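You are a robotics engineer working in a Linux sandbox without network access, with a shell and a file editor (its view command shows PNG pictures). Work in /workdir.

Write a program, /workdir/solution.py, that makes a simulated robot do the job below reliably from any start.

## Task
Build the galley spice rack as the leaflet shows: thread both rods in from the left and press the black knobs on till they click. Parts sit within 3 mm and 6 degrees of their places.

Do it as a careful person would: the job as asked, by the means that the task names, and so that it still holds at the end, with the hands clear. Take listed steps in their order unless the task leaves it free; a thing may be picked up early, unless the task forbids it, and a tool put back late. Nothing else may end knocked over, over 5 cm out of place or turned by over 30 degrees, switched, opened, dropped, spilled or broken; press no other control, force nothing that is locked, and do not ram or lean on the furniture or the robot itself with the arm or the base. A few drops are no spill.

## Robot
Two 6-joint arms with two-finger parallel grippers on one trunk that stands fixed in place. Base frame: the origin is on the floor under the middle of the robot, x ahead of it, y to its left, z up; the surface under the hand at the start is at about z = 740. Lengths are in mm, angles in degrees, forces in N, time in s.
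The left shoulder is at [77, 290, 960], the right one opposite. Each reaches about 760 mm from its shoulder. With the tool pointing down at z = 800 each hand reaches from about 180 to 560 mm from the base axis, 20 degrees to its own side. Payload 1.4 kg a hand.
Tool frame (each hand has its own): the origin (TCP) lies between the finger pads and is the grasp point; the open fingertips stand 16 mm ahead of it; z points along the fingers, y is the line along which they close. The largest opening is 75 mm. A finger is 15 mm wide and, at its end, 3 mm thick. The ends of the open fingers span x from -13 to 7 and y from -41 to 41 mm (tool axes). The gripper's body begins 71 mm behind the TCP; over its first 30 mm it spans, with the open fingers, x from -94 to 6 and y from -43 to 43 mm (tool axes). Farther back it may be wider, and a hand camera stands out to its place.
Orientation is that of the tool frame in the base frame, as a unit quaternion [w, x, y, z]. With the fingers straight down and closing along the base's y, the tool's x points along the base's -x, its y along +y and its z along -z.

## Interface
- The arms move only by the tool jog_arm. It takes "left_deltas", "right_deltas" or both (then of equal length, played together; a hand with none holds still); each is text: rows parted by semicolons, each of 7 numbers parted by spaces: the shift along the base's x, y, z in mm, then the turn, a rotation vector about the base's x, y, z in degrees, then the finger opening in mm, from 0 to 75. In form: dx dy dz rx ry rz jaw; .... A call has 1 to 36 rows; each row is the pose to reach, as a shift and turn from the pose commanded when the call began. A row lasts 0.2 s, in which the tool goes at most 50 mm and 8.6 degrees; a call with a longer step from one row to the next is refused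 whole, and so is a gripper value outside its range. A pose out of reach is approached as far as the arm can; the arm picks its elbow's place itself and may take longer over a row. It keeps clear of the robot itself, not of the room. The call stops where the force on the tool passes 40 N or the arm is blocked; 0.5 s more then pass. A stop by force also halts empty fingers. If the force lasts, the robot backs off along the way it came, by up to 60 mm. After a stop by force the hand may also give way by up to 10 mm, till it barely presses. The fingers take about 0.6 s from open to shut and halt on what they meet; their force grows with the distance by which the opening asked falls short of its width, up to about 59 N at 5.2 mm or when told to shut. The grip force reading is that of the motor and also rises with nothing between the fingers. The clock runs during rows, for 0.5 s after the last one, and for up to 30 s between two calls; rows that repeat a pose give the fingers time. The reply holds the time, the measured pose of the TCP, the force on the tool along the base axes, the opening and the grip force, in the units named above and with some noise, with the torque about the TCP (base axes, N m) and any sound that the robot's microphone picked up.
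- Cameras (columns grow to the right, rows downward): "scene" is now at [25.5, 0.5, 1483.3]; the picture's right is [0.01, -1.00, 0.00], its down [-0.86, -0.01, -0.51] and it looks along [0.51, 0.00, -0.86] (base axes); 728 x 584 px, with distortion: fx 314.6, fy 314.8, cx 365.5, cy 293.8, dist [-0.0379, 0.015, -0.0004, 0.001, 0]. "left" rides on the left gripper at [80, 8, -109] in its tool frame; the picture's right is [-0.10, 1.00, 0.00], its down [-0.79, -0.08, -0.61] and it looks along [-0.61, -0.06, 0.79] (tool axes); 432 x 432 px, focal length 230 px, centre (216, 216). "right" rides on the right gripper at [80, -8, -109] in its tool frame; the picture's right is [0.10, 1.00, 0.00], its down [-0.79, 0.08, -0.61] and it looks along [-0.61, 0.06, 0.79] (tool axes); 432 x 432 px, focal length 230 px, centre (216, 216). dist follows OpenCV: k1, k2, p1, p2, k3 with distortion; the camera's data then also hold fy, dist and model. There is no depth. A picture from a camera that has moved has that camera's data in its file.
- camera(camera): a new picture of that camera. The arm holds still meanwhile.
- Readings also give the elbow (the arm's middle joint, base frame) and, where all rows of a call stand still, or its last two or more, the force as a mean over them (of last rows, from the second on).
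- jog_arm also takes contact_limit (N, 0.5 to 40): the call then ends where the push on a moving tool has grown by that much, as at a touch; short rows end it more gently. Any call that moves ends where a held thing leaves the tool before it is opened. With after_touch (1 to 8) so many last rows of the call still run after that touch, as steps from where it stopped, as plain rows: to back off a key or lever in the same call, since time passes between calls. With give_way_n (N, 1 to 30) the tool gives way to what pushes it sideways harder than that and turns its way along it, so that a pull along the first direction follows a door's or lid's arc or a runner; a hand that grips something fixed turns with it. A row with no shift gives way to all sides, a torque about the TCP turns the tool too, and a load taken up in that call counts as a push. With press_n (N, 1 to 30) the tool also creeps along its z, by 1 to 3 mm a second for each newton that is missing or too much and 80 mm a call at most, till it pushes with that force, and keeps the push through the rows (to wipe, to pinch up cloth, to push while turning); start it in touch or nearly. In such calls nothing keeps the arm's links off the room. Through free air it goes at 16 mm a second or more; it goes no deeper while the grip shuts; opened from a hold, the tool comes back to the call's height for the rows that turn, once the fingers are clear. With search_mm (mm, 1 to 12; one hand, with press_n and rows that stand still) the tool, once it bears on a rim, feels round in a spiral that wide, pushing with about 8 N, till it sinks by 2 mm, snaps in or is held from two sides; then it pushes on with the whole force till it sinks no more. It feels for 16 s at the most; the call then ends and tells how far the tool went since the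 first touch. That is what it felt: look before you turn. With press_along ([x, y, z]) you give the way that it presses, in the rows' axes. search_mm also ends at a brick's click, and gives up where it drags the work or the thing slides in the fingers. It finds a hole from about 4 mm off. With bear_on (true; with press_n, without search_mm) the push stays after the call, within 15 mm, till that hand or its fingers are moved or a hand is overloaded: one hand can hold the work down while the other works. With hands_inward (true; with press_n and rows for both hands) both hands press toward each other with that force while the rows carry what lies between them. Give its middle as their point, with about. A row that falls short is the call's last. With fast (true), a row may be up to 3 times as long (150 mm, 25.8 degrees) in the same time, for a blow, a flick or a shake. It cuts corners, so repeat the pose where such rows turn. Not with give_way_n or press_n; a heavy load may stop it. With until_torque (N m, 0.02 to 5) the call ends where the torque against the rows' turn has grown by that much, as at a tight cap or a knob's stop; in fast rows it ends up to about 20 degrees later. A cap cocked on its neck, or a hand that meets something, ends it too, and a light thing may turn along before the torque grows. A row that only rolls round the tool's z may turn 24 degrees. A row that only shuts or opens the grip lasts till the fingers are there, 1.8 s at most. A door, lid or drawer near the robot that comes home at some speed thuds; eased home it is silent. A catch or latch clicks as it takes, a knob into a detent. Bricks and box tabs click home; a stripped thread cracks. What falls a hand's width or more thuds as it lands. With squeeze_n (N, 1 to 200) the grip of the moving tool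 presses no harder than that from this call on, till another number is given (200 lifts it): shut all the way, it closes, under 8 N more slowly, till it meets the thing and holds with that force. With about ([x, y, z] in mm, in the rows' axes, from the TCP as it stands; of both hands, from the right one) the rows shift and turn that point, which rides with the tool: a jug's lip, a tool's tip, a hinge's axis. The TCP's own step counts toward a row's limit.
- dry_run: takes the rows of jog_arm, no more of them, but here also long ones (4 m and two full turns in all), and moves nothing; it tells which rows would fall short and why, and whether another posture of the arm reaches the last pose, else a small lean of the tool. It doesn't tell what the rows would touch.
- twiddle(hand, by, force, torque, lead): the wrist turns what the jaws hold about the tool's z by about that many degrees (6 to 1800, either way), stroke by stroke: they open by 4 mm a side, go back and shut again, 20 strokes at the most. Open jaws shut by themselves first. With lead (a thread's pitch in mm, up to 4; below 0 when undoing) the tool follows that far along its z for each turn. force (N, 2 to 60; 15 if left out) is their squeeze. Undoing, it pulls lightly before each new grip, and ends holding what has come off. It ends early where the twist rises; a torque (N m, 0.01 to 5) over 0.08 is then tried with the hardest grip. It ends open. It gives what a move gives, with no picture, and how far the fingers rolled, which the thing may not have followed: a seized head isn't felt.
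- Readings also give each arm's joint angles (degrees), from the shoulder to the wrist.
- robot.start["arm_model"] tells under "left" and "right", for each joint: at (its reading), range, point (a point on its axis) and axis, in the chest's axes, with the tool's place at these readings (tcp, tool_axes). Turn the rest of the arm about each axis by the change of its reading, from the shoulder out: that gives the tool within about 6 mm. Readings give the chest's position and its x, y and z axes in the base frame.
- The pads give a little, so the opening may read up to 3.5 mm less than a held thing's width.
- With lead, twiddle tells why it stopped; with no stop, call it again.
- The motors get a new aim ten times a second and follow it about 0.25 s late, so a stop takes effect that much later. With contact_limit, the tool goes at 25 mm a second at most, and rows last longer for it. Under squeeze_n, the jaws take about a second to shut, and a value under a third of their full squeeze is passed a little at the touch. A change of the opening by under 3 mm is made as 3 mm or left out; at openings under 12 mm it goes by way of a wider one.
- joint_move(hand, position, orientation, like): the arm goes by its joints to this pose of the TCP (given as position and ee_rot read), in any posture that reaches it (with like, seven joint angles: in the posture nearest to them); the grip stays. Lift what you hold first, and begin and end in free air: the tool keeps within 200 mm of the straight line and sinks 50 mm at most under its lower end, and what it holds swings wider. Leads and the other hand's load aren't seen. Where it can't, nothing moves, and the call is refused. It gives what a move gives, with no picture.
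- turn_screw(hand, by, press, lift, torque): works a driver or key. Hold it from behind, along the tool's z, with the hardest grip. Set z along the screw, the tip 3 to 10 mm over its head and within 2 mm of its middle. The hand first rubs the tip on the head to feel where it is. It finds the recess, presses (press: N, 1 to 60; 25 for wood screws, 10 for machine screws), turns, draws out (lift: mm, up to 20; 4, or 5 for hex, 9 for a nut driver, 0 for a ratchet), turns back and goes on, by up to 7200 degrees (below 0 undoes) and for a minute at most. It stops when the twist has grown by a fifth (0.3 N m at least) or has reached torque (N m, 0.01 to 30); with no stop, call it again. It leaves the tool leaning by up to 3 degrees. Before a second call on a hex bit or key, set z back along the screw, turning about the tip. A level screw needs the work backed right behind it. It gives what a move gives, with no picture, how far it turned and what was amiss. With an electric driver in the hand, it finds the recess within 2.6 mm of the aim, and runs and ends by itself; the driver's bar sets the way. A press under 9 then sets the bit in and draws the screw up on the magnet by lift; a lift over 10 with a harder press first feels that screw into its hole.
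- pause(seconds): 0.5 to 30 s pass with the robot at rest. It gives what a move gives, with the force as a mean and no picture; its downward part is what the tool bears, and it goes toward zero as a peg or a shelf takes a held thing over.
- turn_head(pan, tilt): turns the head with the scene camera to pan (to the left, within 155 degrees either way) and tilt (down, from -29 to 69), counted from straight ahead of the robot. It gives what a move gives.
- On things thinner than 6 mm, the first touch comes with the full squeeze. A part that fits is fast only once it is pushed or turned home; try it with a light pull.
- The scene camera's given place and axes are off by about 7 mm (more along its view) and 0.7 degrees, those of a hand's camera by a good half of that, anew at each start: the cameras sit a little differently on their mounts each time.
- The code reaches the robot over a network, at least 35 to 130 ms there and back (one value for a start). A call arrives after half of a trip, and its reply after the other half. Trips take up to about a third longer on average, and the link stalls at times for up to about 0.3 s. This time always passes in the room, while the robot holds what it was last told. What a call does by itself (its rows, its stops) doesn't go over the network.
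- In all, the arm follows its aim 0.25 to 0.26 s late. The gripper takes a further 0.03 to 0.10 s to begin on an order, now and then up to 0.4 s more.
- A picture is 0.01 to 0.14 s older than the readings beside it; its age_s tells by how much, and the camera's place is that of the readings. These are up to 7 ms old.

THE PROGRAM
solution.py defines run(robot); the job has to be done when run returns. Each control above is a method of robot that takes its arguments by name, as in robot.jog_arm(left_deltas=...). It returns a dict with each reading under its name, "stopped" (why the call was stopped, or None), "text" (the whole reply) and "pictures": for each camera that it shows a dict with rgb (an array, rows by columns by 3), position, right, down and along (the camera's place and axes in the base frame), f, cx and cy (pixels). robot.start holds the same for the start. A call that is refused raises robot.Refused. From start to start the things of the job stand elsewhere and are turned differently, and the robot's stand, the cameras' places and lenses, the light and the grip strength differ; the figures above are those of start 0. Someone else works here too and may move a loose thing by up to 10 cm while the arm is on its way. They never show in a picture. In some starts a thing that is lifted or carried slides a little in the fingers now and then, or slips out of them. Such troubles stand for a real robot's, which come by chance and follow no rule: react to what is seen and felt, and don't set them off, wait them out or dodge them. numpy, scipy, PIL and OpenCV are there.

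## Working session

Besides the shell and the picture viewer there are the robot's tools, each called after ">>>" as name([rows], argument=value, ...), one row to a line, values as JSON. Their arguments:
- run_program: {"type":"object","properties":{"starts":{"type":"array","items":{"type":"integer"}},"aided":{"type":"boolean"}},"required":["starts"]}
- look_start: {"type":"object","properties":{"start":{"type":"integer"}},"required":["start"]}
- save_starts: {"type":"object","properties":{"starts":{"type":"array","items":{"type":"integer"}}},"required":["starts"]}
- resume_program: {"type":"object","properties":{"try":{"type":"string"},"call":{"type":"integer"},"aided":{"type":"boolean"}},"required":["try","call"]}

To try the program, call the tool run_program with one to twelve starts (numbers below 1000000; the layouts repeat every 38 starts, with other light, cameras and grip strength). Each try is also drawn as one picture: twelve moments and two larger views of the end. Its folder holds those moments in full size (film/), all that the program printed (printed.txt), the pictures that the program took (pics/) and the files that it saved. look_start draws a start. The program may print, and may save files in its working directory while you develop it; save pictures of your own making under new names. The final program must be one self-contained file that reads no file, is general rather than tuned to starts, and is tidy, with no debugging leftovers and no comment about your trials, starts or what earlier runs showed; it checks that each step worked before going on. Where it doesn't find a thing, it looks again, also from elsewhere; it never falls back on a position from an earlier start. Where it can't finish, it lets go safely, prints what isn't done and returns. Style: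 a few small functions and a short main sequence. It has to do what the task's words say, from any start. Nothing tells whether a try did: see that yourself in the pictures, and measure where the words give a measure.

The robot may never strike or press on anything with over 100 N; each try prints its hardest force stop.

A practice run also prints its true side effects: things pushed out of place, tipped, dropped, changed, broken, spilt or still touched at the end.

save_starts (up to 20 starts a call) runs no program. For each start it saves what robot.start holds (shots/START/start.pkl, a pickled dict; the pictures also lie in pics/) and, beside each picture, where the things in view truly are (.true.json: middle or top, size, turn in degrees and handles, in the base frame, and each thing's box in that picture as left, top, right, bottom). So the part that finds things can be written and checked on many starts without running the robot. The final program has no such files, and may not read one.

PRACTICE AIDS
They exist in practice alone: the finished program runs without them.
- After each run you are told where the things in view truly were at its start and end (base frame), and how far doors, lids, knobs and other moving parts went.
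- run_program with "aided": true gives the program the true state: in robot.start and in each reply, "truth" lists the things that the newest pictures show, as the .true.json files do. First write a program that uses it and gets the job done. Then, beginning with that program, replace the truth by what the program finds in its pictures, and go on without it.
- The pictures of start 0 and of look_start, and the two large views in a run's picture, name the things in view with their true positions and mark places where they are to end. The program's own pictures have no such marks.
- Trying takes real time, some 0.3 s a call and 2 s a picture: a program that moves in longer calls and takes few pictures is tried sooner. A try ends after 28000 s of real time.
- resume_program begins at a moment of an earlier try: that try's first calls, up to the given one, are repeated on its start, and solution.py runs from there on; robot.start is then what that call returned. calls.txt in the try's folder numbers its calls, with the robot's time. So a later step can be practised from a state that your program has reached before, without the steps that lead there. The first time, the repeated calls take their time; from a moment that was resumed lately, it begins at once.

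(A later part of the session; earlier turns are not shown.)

View /workdir/pics/m.png

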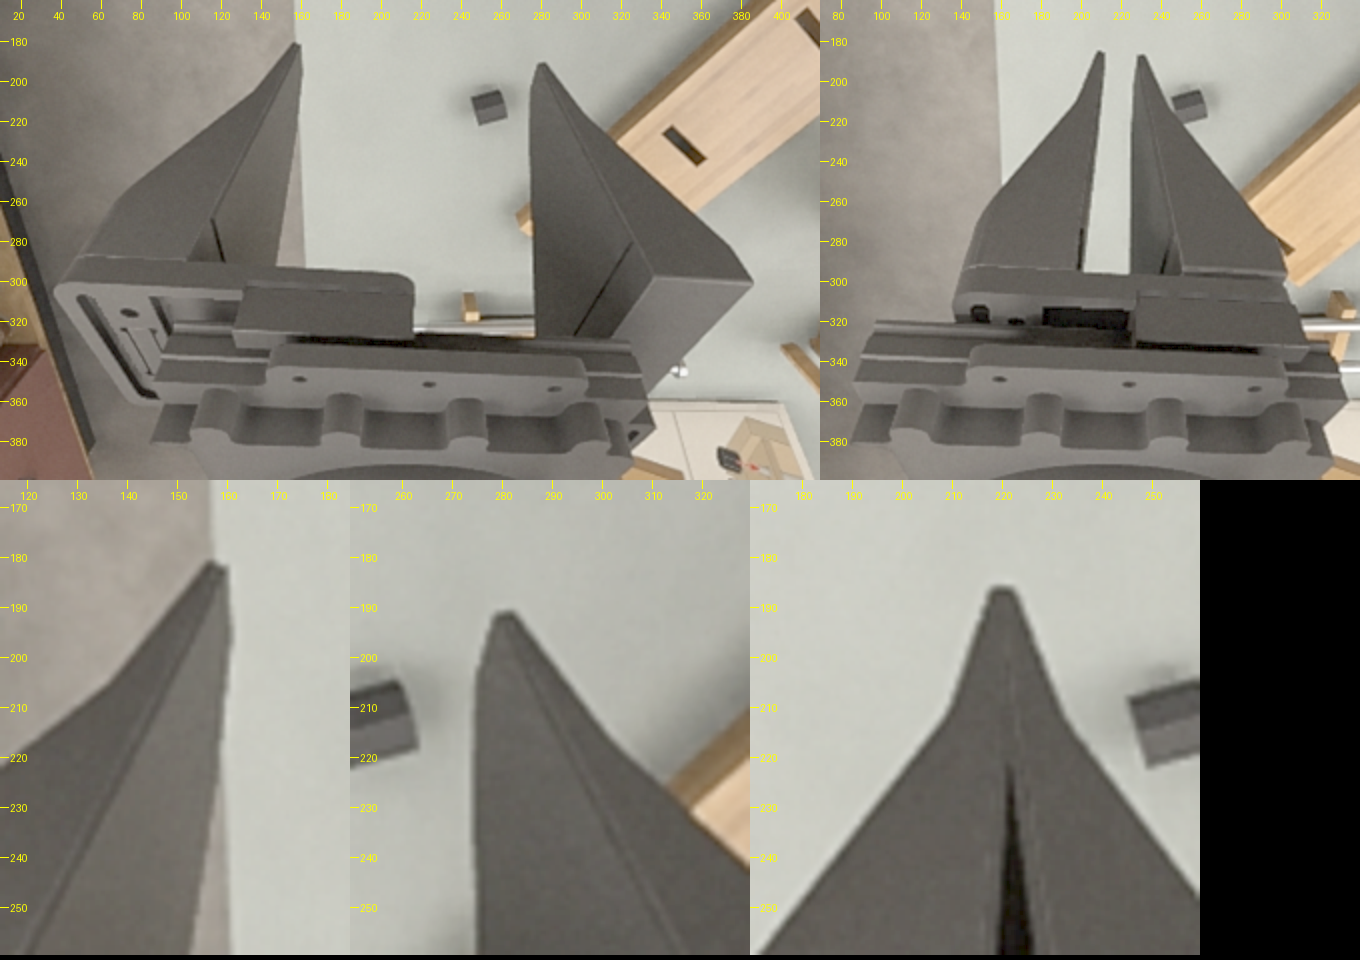

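```bash
cd /workdir && ls && cat mk.sh && wc -l src/* dev/*.py
```

```text
dev
mk.sh
pics
runs
shots
solution.py
src
start0
tab.py
#!/bin/bash
cd /workdir; cat src/[a-y]_*.py dev/dv.py $1 > solution.py
  123 src/a_core.py
   78 src/b_arm.py
   61 src/c_shapes.py
  174 src/d_look.py
   63 dev/ba.py
   57 dev/cal.py
   10 dev/crop.py
   31 dev/dv.py
   27 dev/ex1.py
   36 dev/ex2.py
   20 dev/ex3.py
   37 dev/ex4.py
   37 dev/exlib.py
   14 dev/grid.py
   37 dev/kcal.py
   30 dev/kcal2.py
   29 dev/kin.py
   19 dev/ld.py
   12 dev/mont.py
   50 dev/par.py
   18 dev/t1.py
   30 dev/t2.py
  993 total
```

```bash
cd /workdir && cat src/a_core.py src/b_arm.py
```

```text
"""Builds the galley spice rack: base, three uprights, back board, two rods, two knobs."""
import itertools

import cv2
import numpy as np
from scipy.spatial import ConvexHull, cKDTree
from scipy.spatial.transform import Rotation

TABLE = 740.0
EX, EY, EZ = np.eye(3)


class Trouble(Exception):
    """A step did not work out."""


# ---------------------------------------------------------------- poses (4 x 4, mm, degrees)

def unit(v):
    return np.asarray(v, float) / np.linalg.norm(v)


def shift(*v):
    T = np.eye(4)
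    T[:3, 3] = np.ravel(v)
    return T


def turn(*v):
    T = np.eye(4)
    T[:3, :3] = cv2.Rodrigues(np.radians(np.ravel(v).astype(float)))[0]
    return T


def frame(x, y, z, origin):
    T = np.eye(4)
    T[:3] = np.column_stack([x, y, z, origin])
    return T


def inv(T):
    return np.linalg.inv(T)


def carry(T, points):
    return np.asarray(points, float) @ T[:3, :3].T + T[:3, 3]


def rotvec(T):
    return np.degrees(Rotation.from_matrix(T[:3, :3]).as_rotvec())


def gap(A, B):
    """Shift and turn, in base axes, that lead from pose A to pose B."""
    return np.r_[B[:3, 3] - A[:3, 3], rotvec(B[:3, :3] @ A[:3, :3].T)]


def moved(T, step):
    """The pose after a shift and a turn about its own origin, both in base axes."""
    out = turn(step[3:6]) @ T
    out[:3, 3] = T[:3, 3] + step[:3]
    return out


def heading(T):
    return np.degrees(np.arctan2(T[1, 0], T[0, 0]))


def wrap(angle):
    return (angle + 180) % 360 - 180


def standing(x, y, yaw, z=TABLE):
    return shift(x, y, z) @ turn(0, 0, yaw)


def hand_down(point, yaw=0.0, pitch=0.0, roll=0.0):
    """Tool pose with the fingers down; pitch leans them away from the camera's side."""
    return shift(point) @ turn(0, 0, yaw) @ turn(0, -pitch, 0) @ turn(roll, 0, 0) @ turn(0, 180, 0)


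# ---------------------------------------------------------------- kinematics

SIDES = {"left": 1, "right": -1}
LINKS = np.array([[0, 0, 0], [20, 0, 0], [0, 0, 264], [245, 0, 60], [74, 0, 0], [0, 0, 0]], float)
AXES = np.array([EZ, EY, EY, EY, EZ, EX])
FLANGE = frame(-EZ, EY, EX, [166.3, 0, -44])
LOWEST = np.array([-120, -88, -88, -88, -88, -118])
HIGHEST = np.array([120, 118, 85, 88, 88, 118])


def chain(side, q):
    """Frames of the six joints, then of the tool."""
    T, frames = shift(60, 300 * side, 960), []
    for link, axis, angle in zip(LINKS, AXES, q):
        T = T @ shift(link) @ turn(axis * angle)
        frames.append(T)
    return frames + [T @ FLANGE]


def joints_for(side, T):
    """Joint angles for a tool pose, or None where it is beyond the arm's length."""
    wrist = T @ inv(FLANGE)
    x, y, z = wrist[:3, 3] - [60, 300 * side, 960]
    swing = np.arctan2(y, x)
    M = (turn(0, 0, -np.degrees(swing)) @ wrist)[:3, :3]
    slope = np.arctan2(-M[2, 0], M[0, 0])
    out, up = np.hypot(x, y) - 20 - 74 * np.cos(slope), z + 74 * np.sin(slope)
    span, fore = np.hypot(out, up), np.hypot(245, 60)
    if not 20 < span < 264 + fore:
        return None
    shoulder = np.arctan2(out, up) - np.arccos((264 ** 2 + span ** 2 - fore ** 2) / (528 * span))
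    forearm = np.arctan2(264 * np.cos(shoulder) - up, out - 264 * np.sin(shoulder)) + np.arctan2(60, 245)
    return wrap(np.degrees([swing, shoulder, forearm - shoulder, slope - forearm,
                            np.arcsin(np.clip(M[1, 0], -1, 1)), np.arctan2(-M[1, 2], M[1, 1])]))


def leeway(side, T):
    """Degrees left to the nearest joint limit or to the stretched elbow; below 0 is out of reach."""
    q = joints_for(side, T)
    if q is None:
        return -99.0
    return min((q - LOWEST).min(), (HIGHEST - q).min(), q[2] + 62)


# ---------------------------------------------------------------- moving an arm

FRICTION = np.array([0.5, 1.35, 1.1, 1.05, 0.95, 0.85])
SAG = np.array([0, -0.2, -0.2, 0, 0, 0])
SHAKE = FRICTION * [1.7, 1.45, -1.45, 1.6, 1.6, 1.6]
FADING = (1, -1, 0.85, -0.75, 0.68, -0.6, 0.5, -0.4, 0)


class Arm:
    """One arm. It keeps book of the commanded pose and works the joints' friction off."""

    def __init__(self, robot, name):
        self.robot, self.name, self.side = robot, name, SIDES[name]
        self.sounds = ""
        self.take(robot.start)
        self.aim = self.pose
        self.jaw = self.width

    def take(self, reply):
        w, *v = reply[self.name + "_ee_rot"]
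        self.pose = shift(reply[self.name + "_position"])
        self.pose[:3, :3] = Rotation.from_quat([*v, w]).as_matrix()
        self.width = reply[self.name + "_gripper_width"]
        self.force = np.array(reply[self.name + "_wrist_force"])
        self.reply = reply

    def tool_at(self, q):
        return chain(self.side, q)[-1]

    def joints(self, T=None):
        q = joints_for(self.side, self.pose if T is None else T)
        if q is None:
            raise Trouble(f"a pose is beyond the {self.name} arm's reach")
        return q

    def reaches(self, *poses, margin=3):
        return all(leeway(self.side, T) > margin for T in poses)

    def play(self, poses, jaw=None, speed=1.0, **options):
        """Commands the poses one after the other, cut into rows that are short enough."""
        self.jaw = self.jaw if jaw is None else jaw
        rows, last = [], self.aim
        for T in poses:
            step = gap(last, T)
            n = int(max(np.linalg.norm(step[:3]) / 48, np.linalg.norm(step[3:]) / 8.3) / speed) + 1
            rows += [moved(last, step * k / n) for k in range(1, n + 1)]
            last = T
        while rows:
            n = 36
            while any(np.linalg.norm(gap(self.aim, T)[3:]) > 170 for T in rows[:n]):
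                n -= 1
            text = ";".join(" ".join(f"{v:.3f}" for v in (*gap(self.aim, T), self.jaw)) for T in rows[:n])
            self.take(self.robot.jog_arm(**{self.name + "_deltas": text}, **options))
            self.aim, rows = rows[:n][-1], rows[n:]
            if self.reply["stopped"]:
                self.aim = self.pose
                return False
        return True

    def shaken(self, T, size=1.0):
        q = self.joints(T) + SAG
        return [self.tool_at(q + SHAKE * size * f) for f in FADING]

    def go(self, *poses, jaw=None, speed=1.0):
        """Goes along straight lines and shakes the friction off at the end."""
        return self.play(list(poses) + self.shaken(poses[-1]), jaw, speed)

    def swing(self, T, jaw=None, speed=1.0):
        """Goes to T by turning all joints evenly."""
        a, b = self.joints(), self.joints(T)
        n = int(np.abs(b - a).max() / 6) + 1
        return self.go(*[self.tool_at(a + (b - a) * k / n) for k in range(1, n + 1)], jaw=jaw, speed=speed)

    def grip(self, jaw, **options):
        self.play([self.aim] * 2, jaw, **options)
        return self.width
```

```bash
cd /workdir && cat src/c_shapes.py src/d_look.py
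```

```text
# ---------------------------------------------------------------- shapes of the parts

ALONG_X = frame(EY, EZ, EX, [0, 0, 0])
ALONG_Y = frame(EX, EZ, -EY, [0, 0, 0])


def oblong(u0, u1, v0, v1):
    return [(u0, v0), (u1, v0), (u1, v1), (u0, v1)]


def ring(radius, u=0.0, v=0.0, n=24):
    a = (np.arange(n) + 0.5) * 2 * np.pi / n
    return np.c_[u + radius * np.cos(a), v + radius * np.sin(a)]


class Shape:
    """Sample points on a thing's edges, and convex blocks that hide what is behind them."""

    def __init__(self, stuff, spacing=3.0):
        self.stuff, self.spacing = stuff, spacing
        self.rows, self.blocks = [], []

    def edge(self, a, b, face1, face2, smooth=False, count=None):
        length = np.linalg.norm(b - a)
        n = max(1, int(round(length / self.spacing)))
        for k in range(n):
            self.rows.append([*(a + (b - a) * (k + 0.5) / n), *unit(b - a), *face1, *face2, length / n, smooth])

    def prism(self, outline, lo, hi, T=np.eye(4), ends=(1, 1), sides="sharp", pieces=None):
        """An outline (anticlockwise; clockwise for a hole) drawn out from lo to hi."""
        low, high = (carry(T, np.c_[outline, np.full(len(outline), w)]) for w in (lo, hi))
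        axis = T[:3, 2]
        faces = [unit(np.cross(b - a, axis)) for a, b in zip(low, np.roll(low, -1, 0))]
        for k, face in enumerate(faces):
            after = (k + 1) % len(faces)
            if ends[0]:
                self.edge(low[k], low[after], -axis, face)
            if ends[1]:
                self.edge(high[k], high[after], axis, face)
            if sides:
                self.edge(low[k], high[k], faces[k - 1], face, sides == "smooth")
        for piece in [outline] if pieces is None else pieces:
            self.block([p for w in (lo, hi) for p in carry(T, np.c_[piece, np.full(len(piece), w)])])
        return self

    def hole(self, outline, lo, hi, T=np.eye(4), ends=(1, 1)):
        return self.prism(outline[::-1], lo, hi, T, ends, sides=None, pieces=[])

    def block(self, corners):
        hull = ConvexHull(corners)
        self.blocks.append((np.unique(hull.equations.round(5), axis=0), hull.points[hull.vertices]))
        return self

    def done(self):
        rows = np.array(self.rows).reshape(-1, 14)
        self.points, self.tangents, self.face1, self.face2 = (rows[:, k:k + 3] for k in (0, 3, 6, 9))
        self.lengths, self.smooth = rows[:, 12], rows[:, 13] > 0
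        self.corners = np.vstack([corners for _, corners in self.blocks])
        return self


# ---------------------------------------------------------------- pictures

def pick(image, uv):
    """Values of an image at points (..., 2), between pixels too."""
    flat = uv.reshape(-1, 2).astype(np.float32)
    flat = np.vstack([flat, np.zeros((-len(flat) % 256, 2), np.float32)]).reshape(-1, 256, 2)
    values = cv2.remap(image, flat, None, cv2.INTER_LINEAR, borderMode=cv2.BORDER_REPLICATE)
    return values.reshape(-1, *image.shape[2:])[:uv[..., 0].size].reshape(*uv.shape[:-1], *image.shape[2:])


def blurred(image, sigma):
    return cv2.GaussianBlur(image, (0, 0), sigma)


def slopes(image):
    return [cv2.Sobel(image, cv2.CV_32F, dx, 1 - dx, scale=0.125) for dx in (1, 0)]


def table_tint(rgb):
    """The colour of the bench, which is the commonest one in a picture from above."""
    pixels = blurred(rgb[:190].astype(np.float32), 2).reshape(-1, 3) + 1
    pixels = pixels[pixels.mean(1) > np.percentile(pixels.mean(1), 25)]
    hues = np.log(pixels[:, [0, 2]] / pixels[:, [1]])
    counts, a, b = np.histogram2d(*hues.T, 60, [[-0.6, 0.6]] * 2)
    i, j = np.unravel_index(blurred(counts, 1.5).argmax(), counts.shape)
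    tint = np.median(pixels[np.abs(hues - [a[i] + 0.01, b[j] + 0.01]).max(1) < 0.04], 0)
    return tint / tint.mean()


class Picture:
    """A hand camera's picture with maps of wood, of black things and of edges."""

    def __init__(self, shot, tint):
        self.f, self.centre = shot["f"], np.array([shot["cx"], shot["cy"]]) - 0.5
        self.rgb = (shot["rgb"] / tint).astype(np.float32)
        self.size = np.array(self.rgb.shape[1::-1])
        r, g, b = cv2.split(blurred(self.rgb, 0.7))
        self.light = (r + g + b) / 3
        warmth = (r - b) / (r + b + 12)
        wood = np.clip((warmth - 0.12) / 0.1, 0, 1)
        level = np.percentile(self.light[:200], 65)
        black = np.clip((0.66 - self.light / level) / 0.2, 0, 1) * (1 - wood)
        self.stuff = {"wood": wood, "black": black, "steel": 1 - wood}
        self.maps = {}

    def project(self, camera, points):
        local = (points - camera[:3, 3]) @ camera[:3, :3]
        return self.centre + self.f * local[..., :2] / np.maximum(local[..., 2:], 1)

    def rays(self, camera, uv):
        return np.c_[(uv - self.centre) / self.f, np.ones(len(uv))] @ camera[:3, :3].T

    def edge_map(self, stuff, sigma):
        """Per pixel: the way out of that stuff (2 values) and the lie of edges (2 values)."""
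        if (stuff, sigma) not in self.maps:
            gx, gy = slopes(blurred(self.rgb, 0.7))
            a, b = (gx * gx - gy * gy).mean(2), (2 * gx * gy).mean(2)
            strength = np.hypot(a, b) + (0.035 * (self.light + 20)) ** 2
            lie = [blurred(c / strength, sigma) * np.hypot(sigma, 1.2) * 0.7 for c in (a, b)]
            out = [-c * np.hypot(sigma, 0.6) * 2.5 for c in slopes(blurred(self.stuff[stuff], sigma))]
            self.maps[stuff, sigma] = cv2.merge(out + lie)
        return self.maps[stuff, sigma]

    def merit(self, stuff, sigma, uv, normal, bare):
        """How well points lie on edges; bare ones should also part the stuff from something else."""
        m = pick(self.edge_map(stuff, sigma), uv)
        nx, ny = normal[..., 0], normal[..., 1]
        lie = np.clip(m[..., 2] * (nx * nx - ny * ny) + m[..., 3] * 2 * nx * ny, -0.3, 1)
        out = np.clip(m[..., 0] * nx + m[..., 1] * ny, -0.5, 1)
        inside = ((uv > 0) & (uv < self.size - 1)).all(-1)
        return inside * np.where(bare, 0.7 * out + 0.3 * lie, 0.5 * lie)

    def find_edges(self, stuff, uv, normal, outline, bare, spread):
        """For each point the offset along its normal to the likeliest edge, and that edge's worth."""
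        reach = min(3 * spread.max() + 2.5, 12)
        steps = np.arange(-np.ceil(reach), np.ceil(reach) + 0.1, 0.5)
        at = uv[:, None] + steps[:, None] * normal[:, None]
        along = normal[:, None, ::-1] * [1, -1]
        colour = sum(pick(self.rgb, at + k * along) for k in (-1, 0, 1)) / 3
        colour = (colour[:, :-2] + 2 * colour[:, 1:-1] + colour[:, 2:]) / 4
        slope = np.linalg.norm(colour[:, 2:] - colour[:, :-2], axis=2) / np.sqrt(3)
        steps, made = steps[2:-2], pick(self.stuff[stuff], at)
        before, after = np.pad(made, ((0, 0), (1, 1)), "edge")[:, :-6], np.pad(made, ((0, 0), (1, 1)), "edge")[:, 6:]
        worth = np.tanh(slope / (colour[:, 1:-1].mean(2) + 20) / 0.07)
        worth *= np.where(outline[:, None], before, np.minimum(before, after) if stuff == "wood" else 1)
        worth *= np.where(bare[:, None], 0.25 + 0.75 * np.clip(before - after, 0, 1), 1)
        peak = (slope[:, 1:-1] >= slope[:, :-2]) & (slope[:, 1:-1] > slope[:, 2:])
        score = peak * worth[:, 1:-1] * np.sqrt(slope[:, 1:-1]) * np.exp(-0.5 * (steps[1:-1] / spread[:, None]) ** 2)
        i, k = np.arange(len(uv)), score.argmax(1) + 1
        a, b, c = slope[i, k - 1], slope[i, k], slope[i, k + 1]
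        offset = steps[k] + 0.25 * (c - a) / np.maximum(2 * b - a - c, 1e-6)
        return np.where(score.max(1) > 0, offset, 0), worth[i, k] * (score.max(1) > 1e-3)


def crossing(eye, targets, planes, margin):
    """Where the lines from the eye (0) to the targets (1) enter and leave a convex block."""
    start = planes[:, :3] @ eye + planes[:, 3] - margin
    rate = (targets - eye) @ planes[:, :3].T
    t = -start / np.where(np.abs(rate) < 1e-9, 1e-9, rate)
    return np.where(rate <= -1e-9, t, 0).max(1), np.where(rate > -1e-9, t, np.inf).min(1)


def obstructed(eye, targets, placed, beyond=False):
    """Which targets have one of the placed shapes before them (or anywhere on their ray)."""
    hit = np.zeros(len(targets), bool)
    for shape, T, margin in placed:
        back = inv(T)
        local_eye, local = carry(back, eye), carry(back, targets)
        lo, hi = shape.corners.min(0), shape.corners.max(0)
        first, last = crossing(local_eye, local, np.r_[np.c_[np.eye(3), -hi], np.c_[-np.eye(3), lo]], margin)
        near = np.flatnonzero((first < last) & ~hit & (beyond | (first < 1)))
        for planes, _ in shape.blocks if len(near) else []:
            first, last = crossing(local_eye, local[near], planes, margin)
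            hit[near] |= (first < last) & (beyond | (first < 1))
    return hit


class Edges:
    """The edge points of one placed shape that a camera should see."""

    def __init__(self, picture, camera, shape, T, placed):
        eye = camera[:3, 3]
        sight = carry(inv(T), eye) - shape.points
        front1, front2 = ((face * sight).sum(1) > 0 for face in (shape.face1, shape.face2))
        points = carry(T, shape.points)
        uv = picture.project(camera, points)
        keep = np.where(shape.smooth, front1 != front2, front1 | front2)
        keep &= ((uv > 3) & (uv < picture.size - 4)).all(1) & ((points - eye) @ camera[:3, 2] > 30)
        keep[keep] = ~obstructed(eye, points[keep], placed)
        self.stuff, self.local, self.index = shape.stuff, shape.points[keep], np.flatnonzero(keep)
        points, uv, self.outline = points[keep], uv[keep], (front1 != front2)[keep]
        along = picture.project(camera, points + shape.tangents[keep] @ T[:3, :3].T * 0.1) - uv
        span = np.linalg.norm(along, axis=1) + 1e-9
        normal = along[:, ::-1] * [1, -1] / span[:, None]
        outward = picture.project(camera, points + (shape.face1 + shape.face2)[keep] @ T[:3, :3].T * 0.1) - uv
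        self.normal = normal * np.where((normal * outward).sum(1) < 0, -1, 1)[:, None]
        self.weight = np.minimum(span * 10 * shape.lengths[keep] / 4, 1)
        alike = [p for p in placed if p[0].stuff == shape.stuff]
        beside = eye + picture.rays(camera, uv + 2.5 * self.normal)
        self.bare = self.outline & ~obstructed(eye, beside, alike, beyond=True)
        if shape.stuff == "steel":
            self.bare = self.outline & obstructed(eye, beside, [p for p in placed if p[0].stuff == "wood"], True)
        self.crowded = np.zeros(len(uv), bool)
        if len(uv) > 1:
            i, j = cKDTree(uv).query_pairs(4.0, output_type="ndarray").T
            apart = np.abs(((uv[i] - uv[j]) * self.normal[i]).sum(1))
            close = (np.abs((self.normal[i] * self.normal[j]).sum(1)) > 0.96) & (apart < 2.5)
            close &= np.abs((shape.tangents[keep][i] * unit_rows(self.local[i] - self.local[j])).sum(1)) < 0.95
            self.crowded[i[close]] = self.crowded[j[close]] = True
        self.weight = self.weight * np.where(self.crowded, np.where(self.outline, 0.25, 0.02), 1)


def unit_rows(v):
    return v / (np.linalg.norm(v, axis=-1, keepdims=True) + 1e-9)


def image_motion(picture, camera, points):
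    """How the points move in the picture (n, 2, 6) with a shift and a turn about the base's origin."""
    local = (points - camera[:3, 3]) @ camera[:3, :3]
    depth = local[:, 2, None, None]
    g = picture.f * (camera[:3, :2].T[None] - local[:, :2, None] / depth * camera[:3, 2]) / depth
    return np.concatenate([g, np.cross(points[:, None], g) * np.pi / 180], 2)


def twists(T):
    """Shifts along and turns about the axes of a frame, as motions about the base's origin (6 x 6)."""
    R = T[:3, :3]
    return np.block([[R, np.cross(T[:3, 3], R.T).T * np.pi / 180], [np.zeros((3, 3)), R]])


def nudge(step):
    return shift(step[:3]) @ turn(step[3:])
```

```bash
cd /workdir && cat dev/par.py dev/cal.py dev/ld.py dev/dv.py dev/ex4.py
```

```text
# parametric shapes for measuring
D=dict(pitch=97.,sw=10.,sl=42.,sy=-7.,
 uh=85.,tl=16.,t0=-27.,t1=13.,s0=22.,s1=31.,sd=43.,cy=10.,cz=15.,hy=-29.,h1=26.,h2=56.,hr=5.6,uw=41.,ut=4.5,sc=1.5,
 nw=11.,nd=43.,nc=1.5,bt=3.5,bh=85.,bl=118.,
 rr=5.,pr=3.5,pl=13.,hl=5.,hR=9.,rl=227.,cl=2.5,
 kr=9.5,kl=20.,kb=3.8,
 gw=4.5,rx=65.,rt=5.,rg=6.,rz=16.,rb=15.,rbz=6.,rh=22.,us=52.)
def shapes(D):
    d=type('d',(),D); S={}
    s=Shape('wood').prism(oblong(-118,118,-44,44),0,18)
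    for k in (-1,0,1): s.hole(oblong(k*d.pitch-d.sw/2,k*d.pitch+d.sw/2,d.sy-d.sl/2,d.sy+d.sl/2),0,18,ends=(0,1))
    S['spice rack base']=s.done()
    w=d.uw
    out=[(-w,0),(d.t0,0),(d.t0,-d.tl),(d.t1,-d.tl),(d.t1,0),(w,0),(w,d.uh),(d.s1+d.sc,d.uh),(d.s1,d.uh-2*d.sc),(d.s1,d.sd),(d.s0,d.sd),(d.s0,d.uh-2*d.sc),(d.s0-d.sc,d.uh),(-w+d.cy,d.uh),(-w,d.uh-d.cz)]
    pieces=[[(-w,0),(d.s0,0),(d.s0,d.uh-2*d.sc),(d.s0-d.sc,d.uh),(-w+d.cy,d.uh),(-w,d.uh-d.cz)],oblong(0,w,0,d.sd),[(d.s1,0),(w,0),(w,d.uh),(d.s1+d.sc,d.uh),(d.s1,d.uh-2*d.sc)],oblong(d.t0,d.t1,-d.tl,5)]
    s=Shape('wood').prism(out,-d.ut,d.ut,ALONG_X,pieces=pieces)
    for z in (d.h1,d.h2): s.hole(ring(d.hr,d.hy,z,16),-d.ut,d.ut,ALONG_X)
    S['rack upright']=s.done()
    out=[(-d.bl,0)]
    for k in (-1,0,1):
        a,b=k*d.pitch-d.nw/2,k*d.pitch+d.nw/2; out+=[(a-d.nc,0),(a,2*d.nc),(a,d.nd),(b,d.nd),(b,2*d.nc),(b+d.nc,0)]
    out+=[(d.bl,0),(d.bl,d.bh),(-d.bl,d.bh)]
    e=[-d.bl]+[k*d.pitch+j*d.nw/2 for k in (-1,0,1) for j in (-1,1)]+[d.bl]
    pieces=[oblong(-d.bl,d.bl,d.nd,d.bh)]+[oblong(e[i],e[i+1],0,d.bh) for i in (0,2,4,6)]
    S['rack back board']=Shape('wood').prism(out,-d.bt,d.bt,ALONG_Y,pieces=pieces).done()
    h=d.rl/2
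    s=Shape('steel').prism(ring(d.hR),-h,-h+d.hl,ALONG_X,sides='smooth').prism(ring(d.rr),-h+d.hl,h-d.pl,ALONG_X,ends=(0,1),sides='smooth').prism(ring(d.pr),h-d.pl,h-d.cl,ALONG_X,ends=(0,0),sides='smooth').prism(ring(d.pr/2,n=12),h-d.cl,h,ALONG_X,ends=(0,1),sides=None)
    S['guard rail rod']=s.done()
    S['rail end knob']=Shape('black',2.0).prism(ring(d.kr/np.cos(np.pi/8),n=8),-d.kl/2,d.kl/2,ALONG_X).hole(ring(d.kb,n=12),-d.kl/2,d.kl/2,ALONG_X,ends=(0,1)).done()
    S['upright holder']=Shape('wood').prism(oblong(-75,75,-30,30),0,23).done()
    S['back board holder']=Shape('wood').prism([(-25,0),(25,0),(25,24),(d.gw,24),(d.gw,6),(-d.gw,6),(-d.gw,24),(-25,24)],-80,80,ALONG_X,pieces=[oblong(-25,25,0,6),oblong(-25,-d.gw,0,24),oblong(d.gw,25,0,24)]).done()
    s=Shape('wood')
    for k in (-1,1):
        g0,g1=24-d.rg,24+d.rg
        s.prism([(-40,0),(40,0),(40,d.rh),(g1,d.rh),(g1,d.rz),(g0,d.rz),(g0,d.rh),(-g0,d.rh),(-g0,d.rz),(-g1,d.rz),(-g1,d.rh),(-40,d.rh)],k*d.rx-d.rt,k*d.rx+d.rt,ALONG_X,pieces=[oblong(-40,40,0,d.rz),oblong(-40,-g1,0,d.rh),oblong(-g0,g0,0,d.rh),oblong(g1,40,0,d.rh)])
    s.prism(oblong(-d.rb,d.rb,0,d.rbz),-d.rx+d.rt,d.rx-d.rt,ALONG_X,ends=(0,0))
    S['rail rest']=s.done()
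    return S
def truepose(t,D):
    x,y,z=t['centre']; n=t['name']
    if n=='rack upright': return standing(x,y,t['yaw'],763)
    if n=='rack back board': return standing(x,y,t['yaw'],746)
    if n=='guard rail rod': return standing(x,y,t['yaw'],761)
    if n=='rail end knob': return standing(x,y,t['yaw'],749.5)
    return standing(x,y,t['yaw'])
def rough_gripper(w):
    s=Shape('grip')
    for k in (-1,1): s.block([(x,k*(w/2+y),z) for x,y,z in [(7,0,16),(-4,0,16),(7,3,16),(-4,3,16),(7,0,-75),(7,28,-60),(7,28,-75),(-90,0,-70),(-90,28,-70)]])
    s.block([(x,y,z) for x in (-94,8) for y in (-60,60) for z in (-68,-150)])
    return s.done()
import sys; sys.path.insert(0,'/workdir/dev')
from ld import *
for f in ['src/a_core.py','src/c_shapes.py','src/d_look.py','dev/par.py']: exec(open('/workdir/'+f).read())
def campose(p):
    T=frame(p['right'],p['down'],p['along'],p['position']); T[:3,:3]=Rotation.from_matrix(T[:3,:3]).as_matrix(); return T
def toolpose(o,h):
    w,*v=o[h+'_ee_rot']; T=shift(o[h+'_position']); T[:3,:3]=Rotation.from_quat([*v,w]).as_matrix(); return T
rng=np.random.default_rng(0)
def fitcam(pic,C,bodies,extra,sig,coarse=True):
    placed=[(s,T,-0.3) for s,T in bodies]+extra
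    if coarse:
      for rounds in range(2):
        E=[(Edges(pic,C,s,T,placed),T) for s,T in bodies if s.stuff=='wood']
        X=np.vstack([carry(T,e.local) for e,T in E]); N=np.vstack([e.normal for e,T in E]); B=np.concatenate([e.bare for e,T in E]); W=np.concatenate([e.weight for e,T in E])
        if len(X)<20: return C,0,0
        k=rng.choice(len(X),min(len(X),300),False,W/W.sum()); X,N,B=X[k],N[k],B[k]
        J=-image_motion(pic,C,X)@twists(C); uv=pic.project(C,X)
        mu=np.zeros(6); cov=np.diag(sig**2)*(1 if rounds==0 else .1)
        for sg,n in ((5,3000),(3,1000),(2,500),(1.5,400))[rounds:]:
            d=rng.multivariate_normal(mu,cov,n); sc=pic.merit('wood',sg,uv+np.einsum('nij,hj->hni',J,d),N,B).mean(1)
            top=d[np.argsort(-sc)[:15]]; mu=top[:4].mean(0); cov=np.cov((top).T)*.7+cov*.02
        C=C@nudge(mu)
    for it,sp in enumerate((3,2.5,2,1.5,1.2,1.2)):
        E=[(Edges(pic,C,s,T,placed),T) for s,T in bodies if s.stuff=='wood']
        H=np.diag(1/sig**2); g=np.zeros(6); tot=0; ok=0
        for e,T in E:
            if not len(e.local): continue
            X=carry(T,e.local); r,w=pic.find_edges(e.stuff,pic.project(C,X),e.normal,e.outline,e.bare,np.full(len(X),sp))
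            J=np.einsum('ni,nij->nj',e.normal,-image_motion(pic,C,X)@twists(C)); w=w*e.weight/(1+(r/(sp*.5))**2)
            H+=J.T@(J*w[:,None]); g+=J.T@(w*r); tot+=e.weight.sum(); ok+=w.sum()
        C=C@nudge(np.linalg.solve(H,g))
    return C,ok/max(tot,1),tot
def overlay(rgb,pic,C,bodies,extra,s=2):
    im=cv2.resize(rgb,None,fx=s,fy=s,interpolation=cv2.INTER_CUBIC); placed=[(a,T,-0.3) for a,T in bodies]+extra
    for a,T in bodies:
        e=Edges(pic,C,a,T,placed); uv=(pic.project(C,carry(T,e.local))+.5)*s-.5
        for p,b,o,c in zip(uv,e.bare,e.outline,e.crowded): cv2.circle(im,(int(round(p[0]*8)),int(round(p[1]*8))),6,(255,255,0) if c else (0,255,0) if b else (0,255,255) if o else (255,0,255),-1,cv2.LINE_AA,3)
    return im
if __name__=='__main__':
    import time
    S=shapes(D); OUT={}
    for run in ['010_start4','010_start9','010_start16']:
        st,log,P=load(run); tr=[t for t in truths(st,log) if t['name'] in S]
        bodies=[(S[t['name']],truepose(t,D)) for t in tr]
        tint={h:table_tint(st['pictures'][h]['rgb']) for h in SIDES}; print(tint)
        res=[];t0=time.time()
        for i,p in enumerate(P):
            h=p['hand']; pic=Picture(p['pic'],tint[h]); C0=campose(p['pic']); T=toolpose(p['read'],h)
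            if i in (0,35): print(h,(inv(T)@C0).round(3)[:3])
            gr=rough_gripper(p['read'][h+'_gripper_width'])
            C,q,n=fitcam(pic,C0,bodies,[(gr,T,5)],np.array([6,6,6,3,3,3.]))
            res.append((C,q,n,C0,T,h))
        print(time.time()-t0,[f'{r[1]:.2f}' for r in res])
        OUT[run]=(tr,res)
    pickle.dump(OUT,open('/workdir/dev/cal0.pkl','wb'))
    I=[0,5,17,52,55,60]
    sheet([overlay(P[i]['pic']['rgb'],Picture(P[i]['pic'],tint[P[i]['hand']]),res[i][0],bodies,[(rough_gripper(75),res[i][0]@inv(res[i][3])@res[i][4],3)])[:500] for i in I],2,labels=I)
import pickle,sys,glob,numpy as np
np.set_printoptions(precision=2,suppress=True,linewidth=170)
def load(run):
    st,log=pickle.load(open(f'/workdir/runs/{run}/log.pkl','rb'))
    last=st; P=[]
    for i,(n,a,o) in enumerate(log):
        if 'left_position' in o: last=o
        if n=='camera' and a['camera']!='scene': P.append(dict(i=i+1,hand=a['camera'],pic=o['pictures'][a['camera']],read=last,truth=o.get('truth')))
    return st,log,P
def truths(st,log):
    return list({(t['name'],tuple(t['centre'])):t for o in [st]+[l[2] for l in log] for t in o.get('truth',[])}.values())
def sheet(ims,cols,scale=1,out='/workdir/pics/m.png',labels=None):
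    import cv2
    ims=[cv2.resize(i,None,fx=scale,fy=scale,interpolation=cv2.INTER_AREA if scale<1 else cv2.INTER_CUBIC) if scale!=1 else i.copy() for i in ims]
    h=max(i.shape[0] for i in ims);w=max(i.shape[1] for i in ims); W=np.zeros((h*((len(ims)+cols-1)//cols),w*cols,3),'uint8')
    for k,i in enumerate(ims):
        if labels: cv2.putText(i,str(labels[k]),(3,14),0,0.5,(255,255,0),1)
        W[(k//cols)*h:(k//cols)*h+i.shape[0],(k%cols)*w:(k%cols)*w+i.shape[1]]=i
    cv2.imwrite(out,W[...,::-1])
import pickle, time, sys
np.set_printoptions(precision=2,suppress=True,linewidth=160)
class Rec:
    """records calls"""
    def __init__(s,r): s.r=r; s.start=r.start; s.log=[]; s.Refused=r.Refused
    def __getattr__(s,n):
        f=getattr(s.r,n)
        def g(**k):
            o=f(**k); s.log.append((n,k,o))
            if o.get('stopped'): print('   STOP',len(s.log),n,o['stopped'])
            for l in o['text'].split('\n'):
                if 'sound' in l or 'hear' in l: print('   SOUND',len(s.log),l)
            return o
        return g
    def save(s): pickle.dump((s.start,s.log),open('log.pkl','wb'))
def things(o,name): return [t for t in o['truth'] if t['name']==name]
def campose(side):
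    s=-side
    al=unit([-0.61,0.06*s,0.79]); r=np.array([0.10*s,1,0]); r=unit(r-al*(r@al))
    return frame(r,np.cross(al,r),al,[80,-8*s,-109])
def view(arm,target,direction,dist,ang=18,pref=None):
    """tool pose whose camera looks at target along direction; best leeway"""
    d=unit(direction); best=None
    C=campose(arm.side); a=np.radians(ang); dc=np.array([0,-np.sin(a),np.cos(a)])
    R0=Rotation.align_vectors([d],[C[:3,:3]@dc])[0].as_matrix()
    for r in range(0,360,5):
        T=turn(d*r); T[:3,:3]=T[:3,:3]@R0; T[:3,3]=np.array(target)-d*dist-T[:3,:3]@C[:3,3]
        l=leeway(arm.side,T)
        sc=min(l,10)+(T[:3,3]@unit(pref if pref is not None else EZ))*0.1
        if l>3 and (best is None or sc>best[0]): best=(sc,T)
    return None if best is None else best[1]
def run(robot):
    robot=Rec(robot); L,R=Arm(robot,'left'),Arm(robot,'right')
    rng=np.random.default_rng(1)
    TT={}
    try:
        L.swing(hand_down([250,380,1000]));R.swing(hand_down([250,-380,1000]))
        tr=robot.camera(camera='scene')['truth']
        def get(n): return list({tuple(t['centre']):t for o in [robot.start]+[l[2] for l in robot.log] for t in o['truth'] if t['name']==n}.values())
        tall=[(np.array(t['centre'][:2]),60,860) for t in get('rack upright')]
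        b=get('rack back board')[0]
        tall+=[(carry(standing(*b['centre'][:2],b['yaw']),[u,0,0])[:2],50,840) for u in(-100,-50,0,50,100)]
        def safe(T):
            for p in ([0,40,16],[0,-40,16],[80,0,-109],[-90,70,-70],[-90,-70,-70],[0,70,-70],[0,-70,-70]):
                p=carry(T,p); m=30 if True else 0
                if p[2]<775+m or p[0]>690: return False
                for c,r,z in tall:
                    if np.linalg.norm(p[:2]-c)<r+45 and p[2]<z+m: return False
            return True
        for A,names in ((R,['spice rack base']*16+['rail rest']*7+['rail end knob']*5+['rack back board']*2),(L,['spice rack base']*16+['upright holder']*7+['rack back board']*7)):
            for n in names:
                for tries in range(300):
                    t=get(n)[rng.integers(len(get(n)))]; tg=np.array(t['centre'])+[0,0,30*(n=='upright holder')]
                    if n=='rail rest': tg=tg+[0,rng.uniform(-100,100),0]
                    T=hand_down([0,0,0],rng.uniform(-110,110)-A.side*25,rng.uniform(-15,45),rng.uniform(-25,25))
                    a=np.radians(rng.uniform(14,28)); d=(T@campose(A.side))[:3,:3]@[0,-np.sin(a),np.cos(a)]
                    dist=rng.uniform(*{'spice rack base':(170,380),'rail rest':(120,240),'rail end knob':(110,200)}.get(n,(180,280)))
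                    T[:3,3]=tg-d*dist-T[:3,:3]@campose(A.side)[:3,3]
                    up=T.copy(); up[2,3]=max(T[2,3],950)
                    if safe(T) and A.reaches(T,up) and T[1,3]*A.side>-120: break
                else: continue
                u0=A.aim.copy(); u0[2,3]=max(u0[2,3],950); A.play([u0])
                a,b=A.joints(u0),A.joints(up); A.play([A.tool_at(a+(b-a)*k/12) for k in range(1,13)]); A.go(T); robot.camera(camera=A.name)
            u0=A.aim.copy(); u0[2,3]=max(u0[2,3],970); A.play([u0]); A.swing(hand_down([250,380*A.side,1000]))
            A.swing(hand_down([300,300*A.side,900],0,-15)); 
            for j in (75,50,25,9,0): A.grip(j); robot.camera(camera=A.name)
            A.swing(hand_down([250,380*A.side,1000]),jaw=75)
    finally: robot.save()
```

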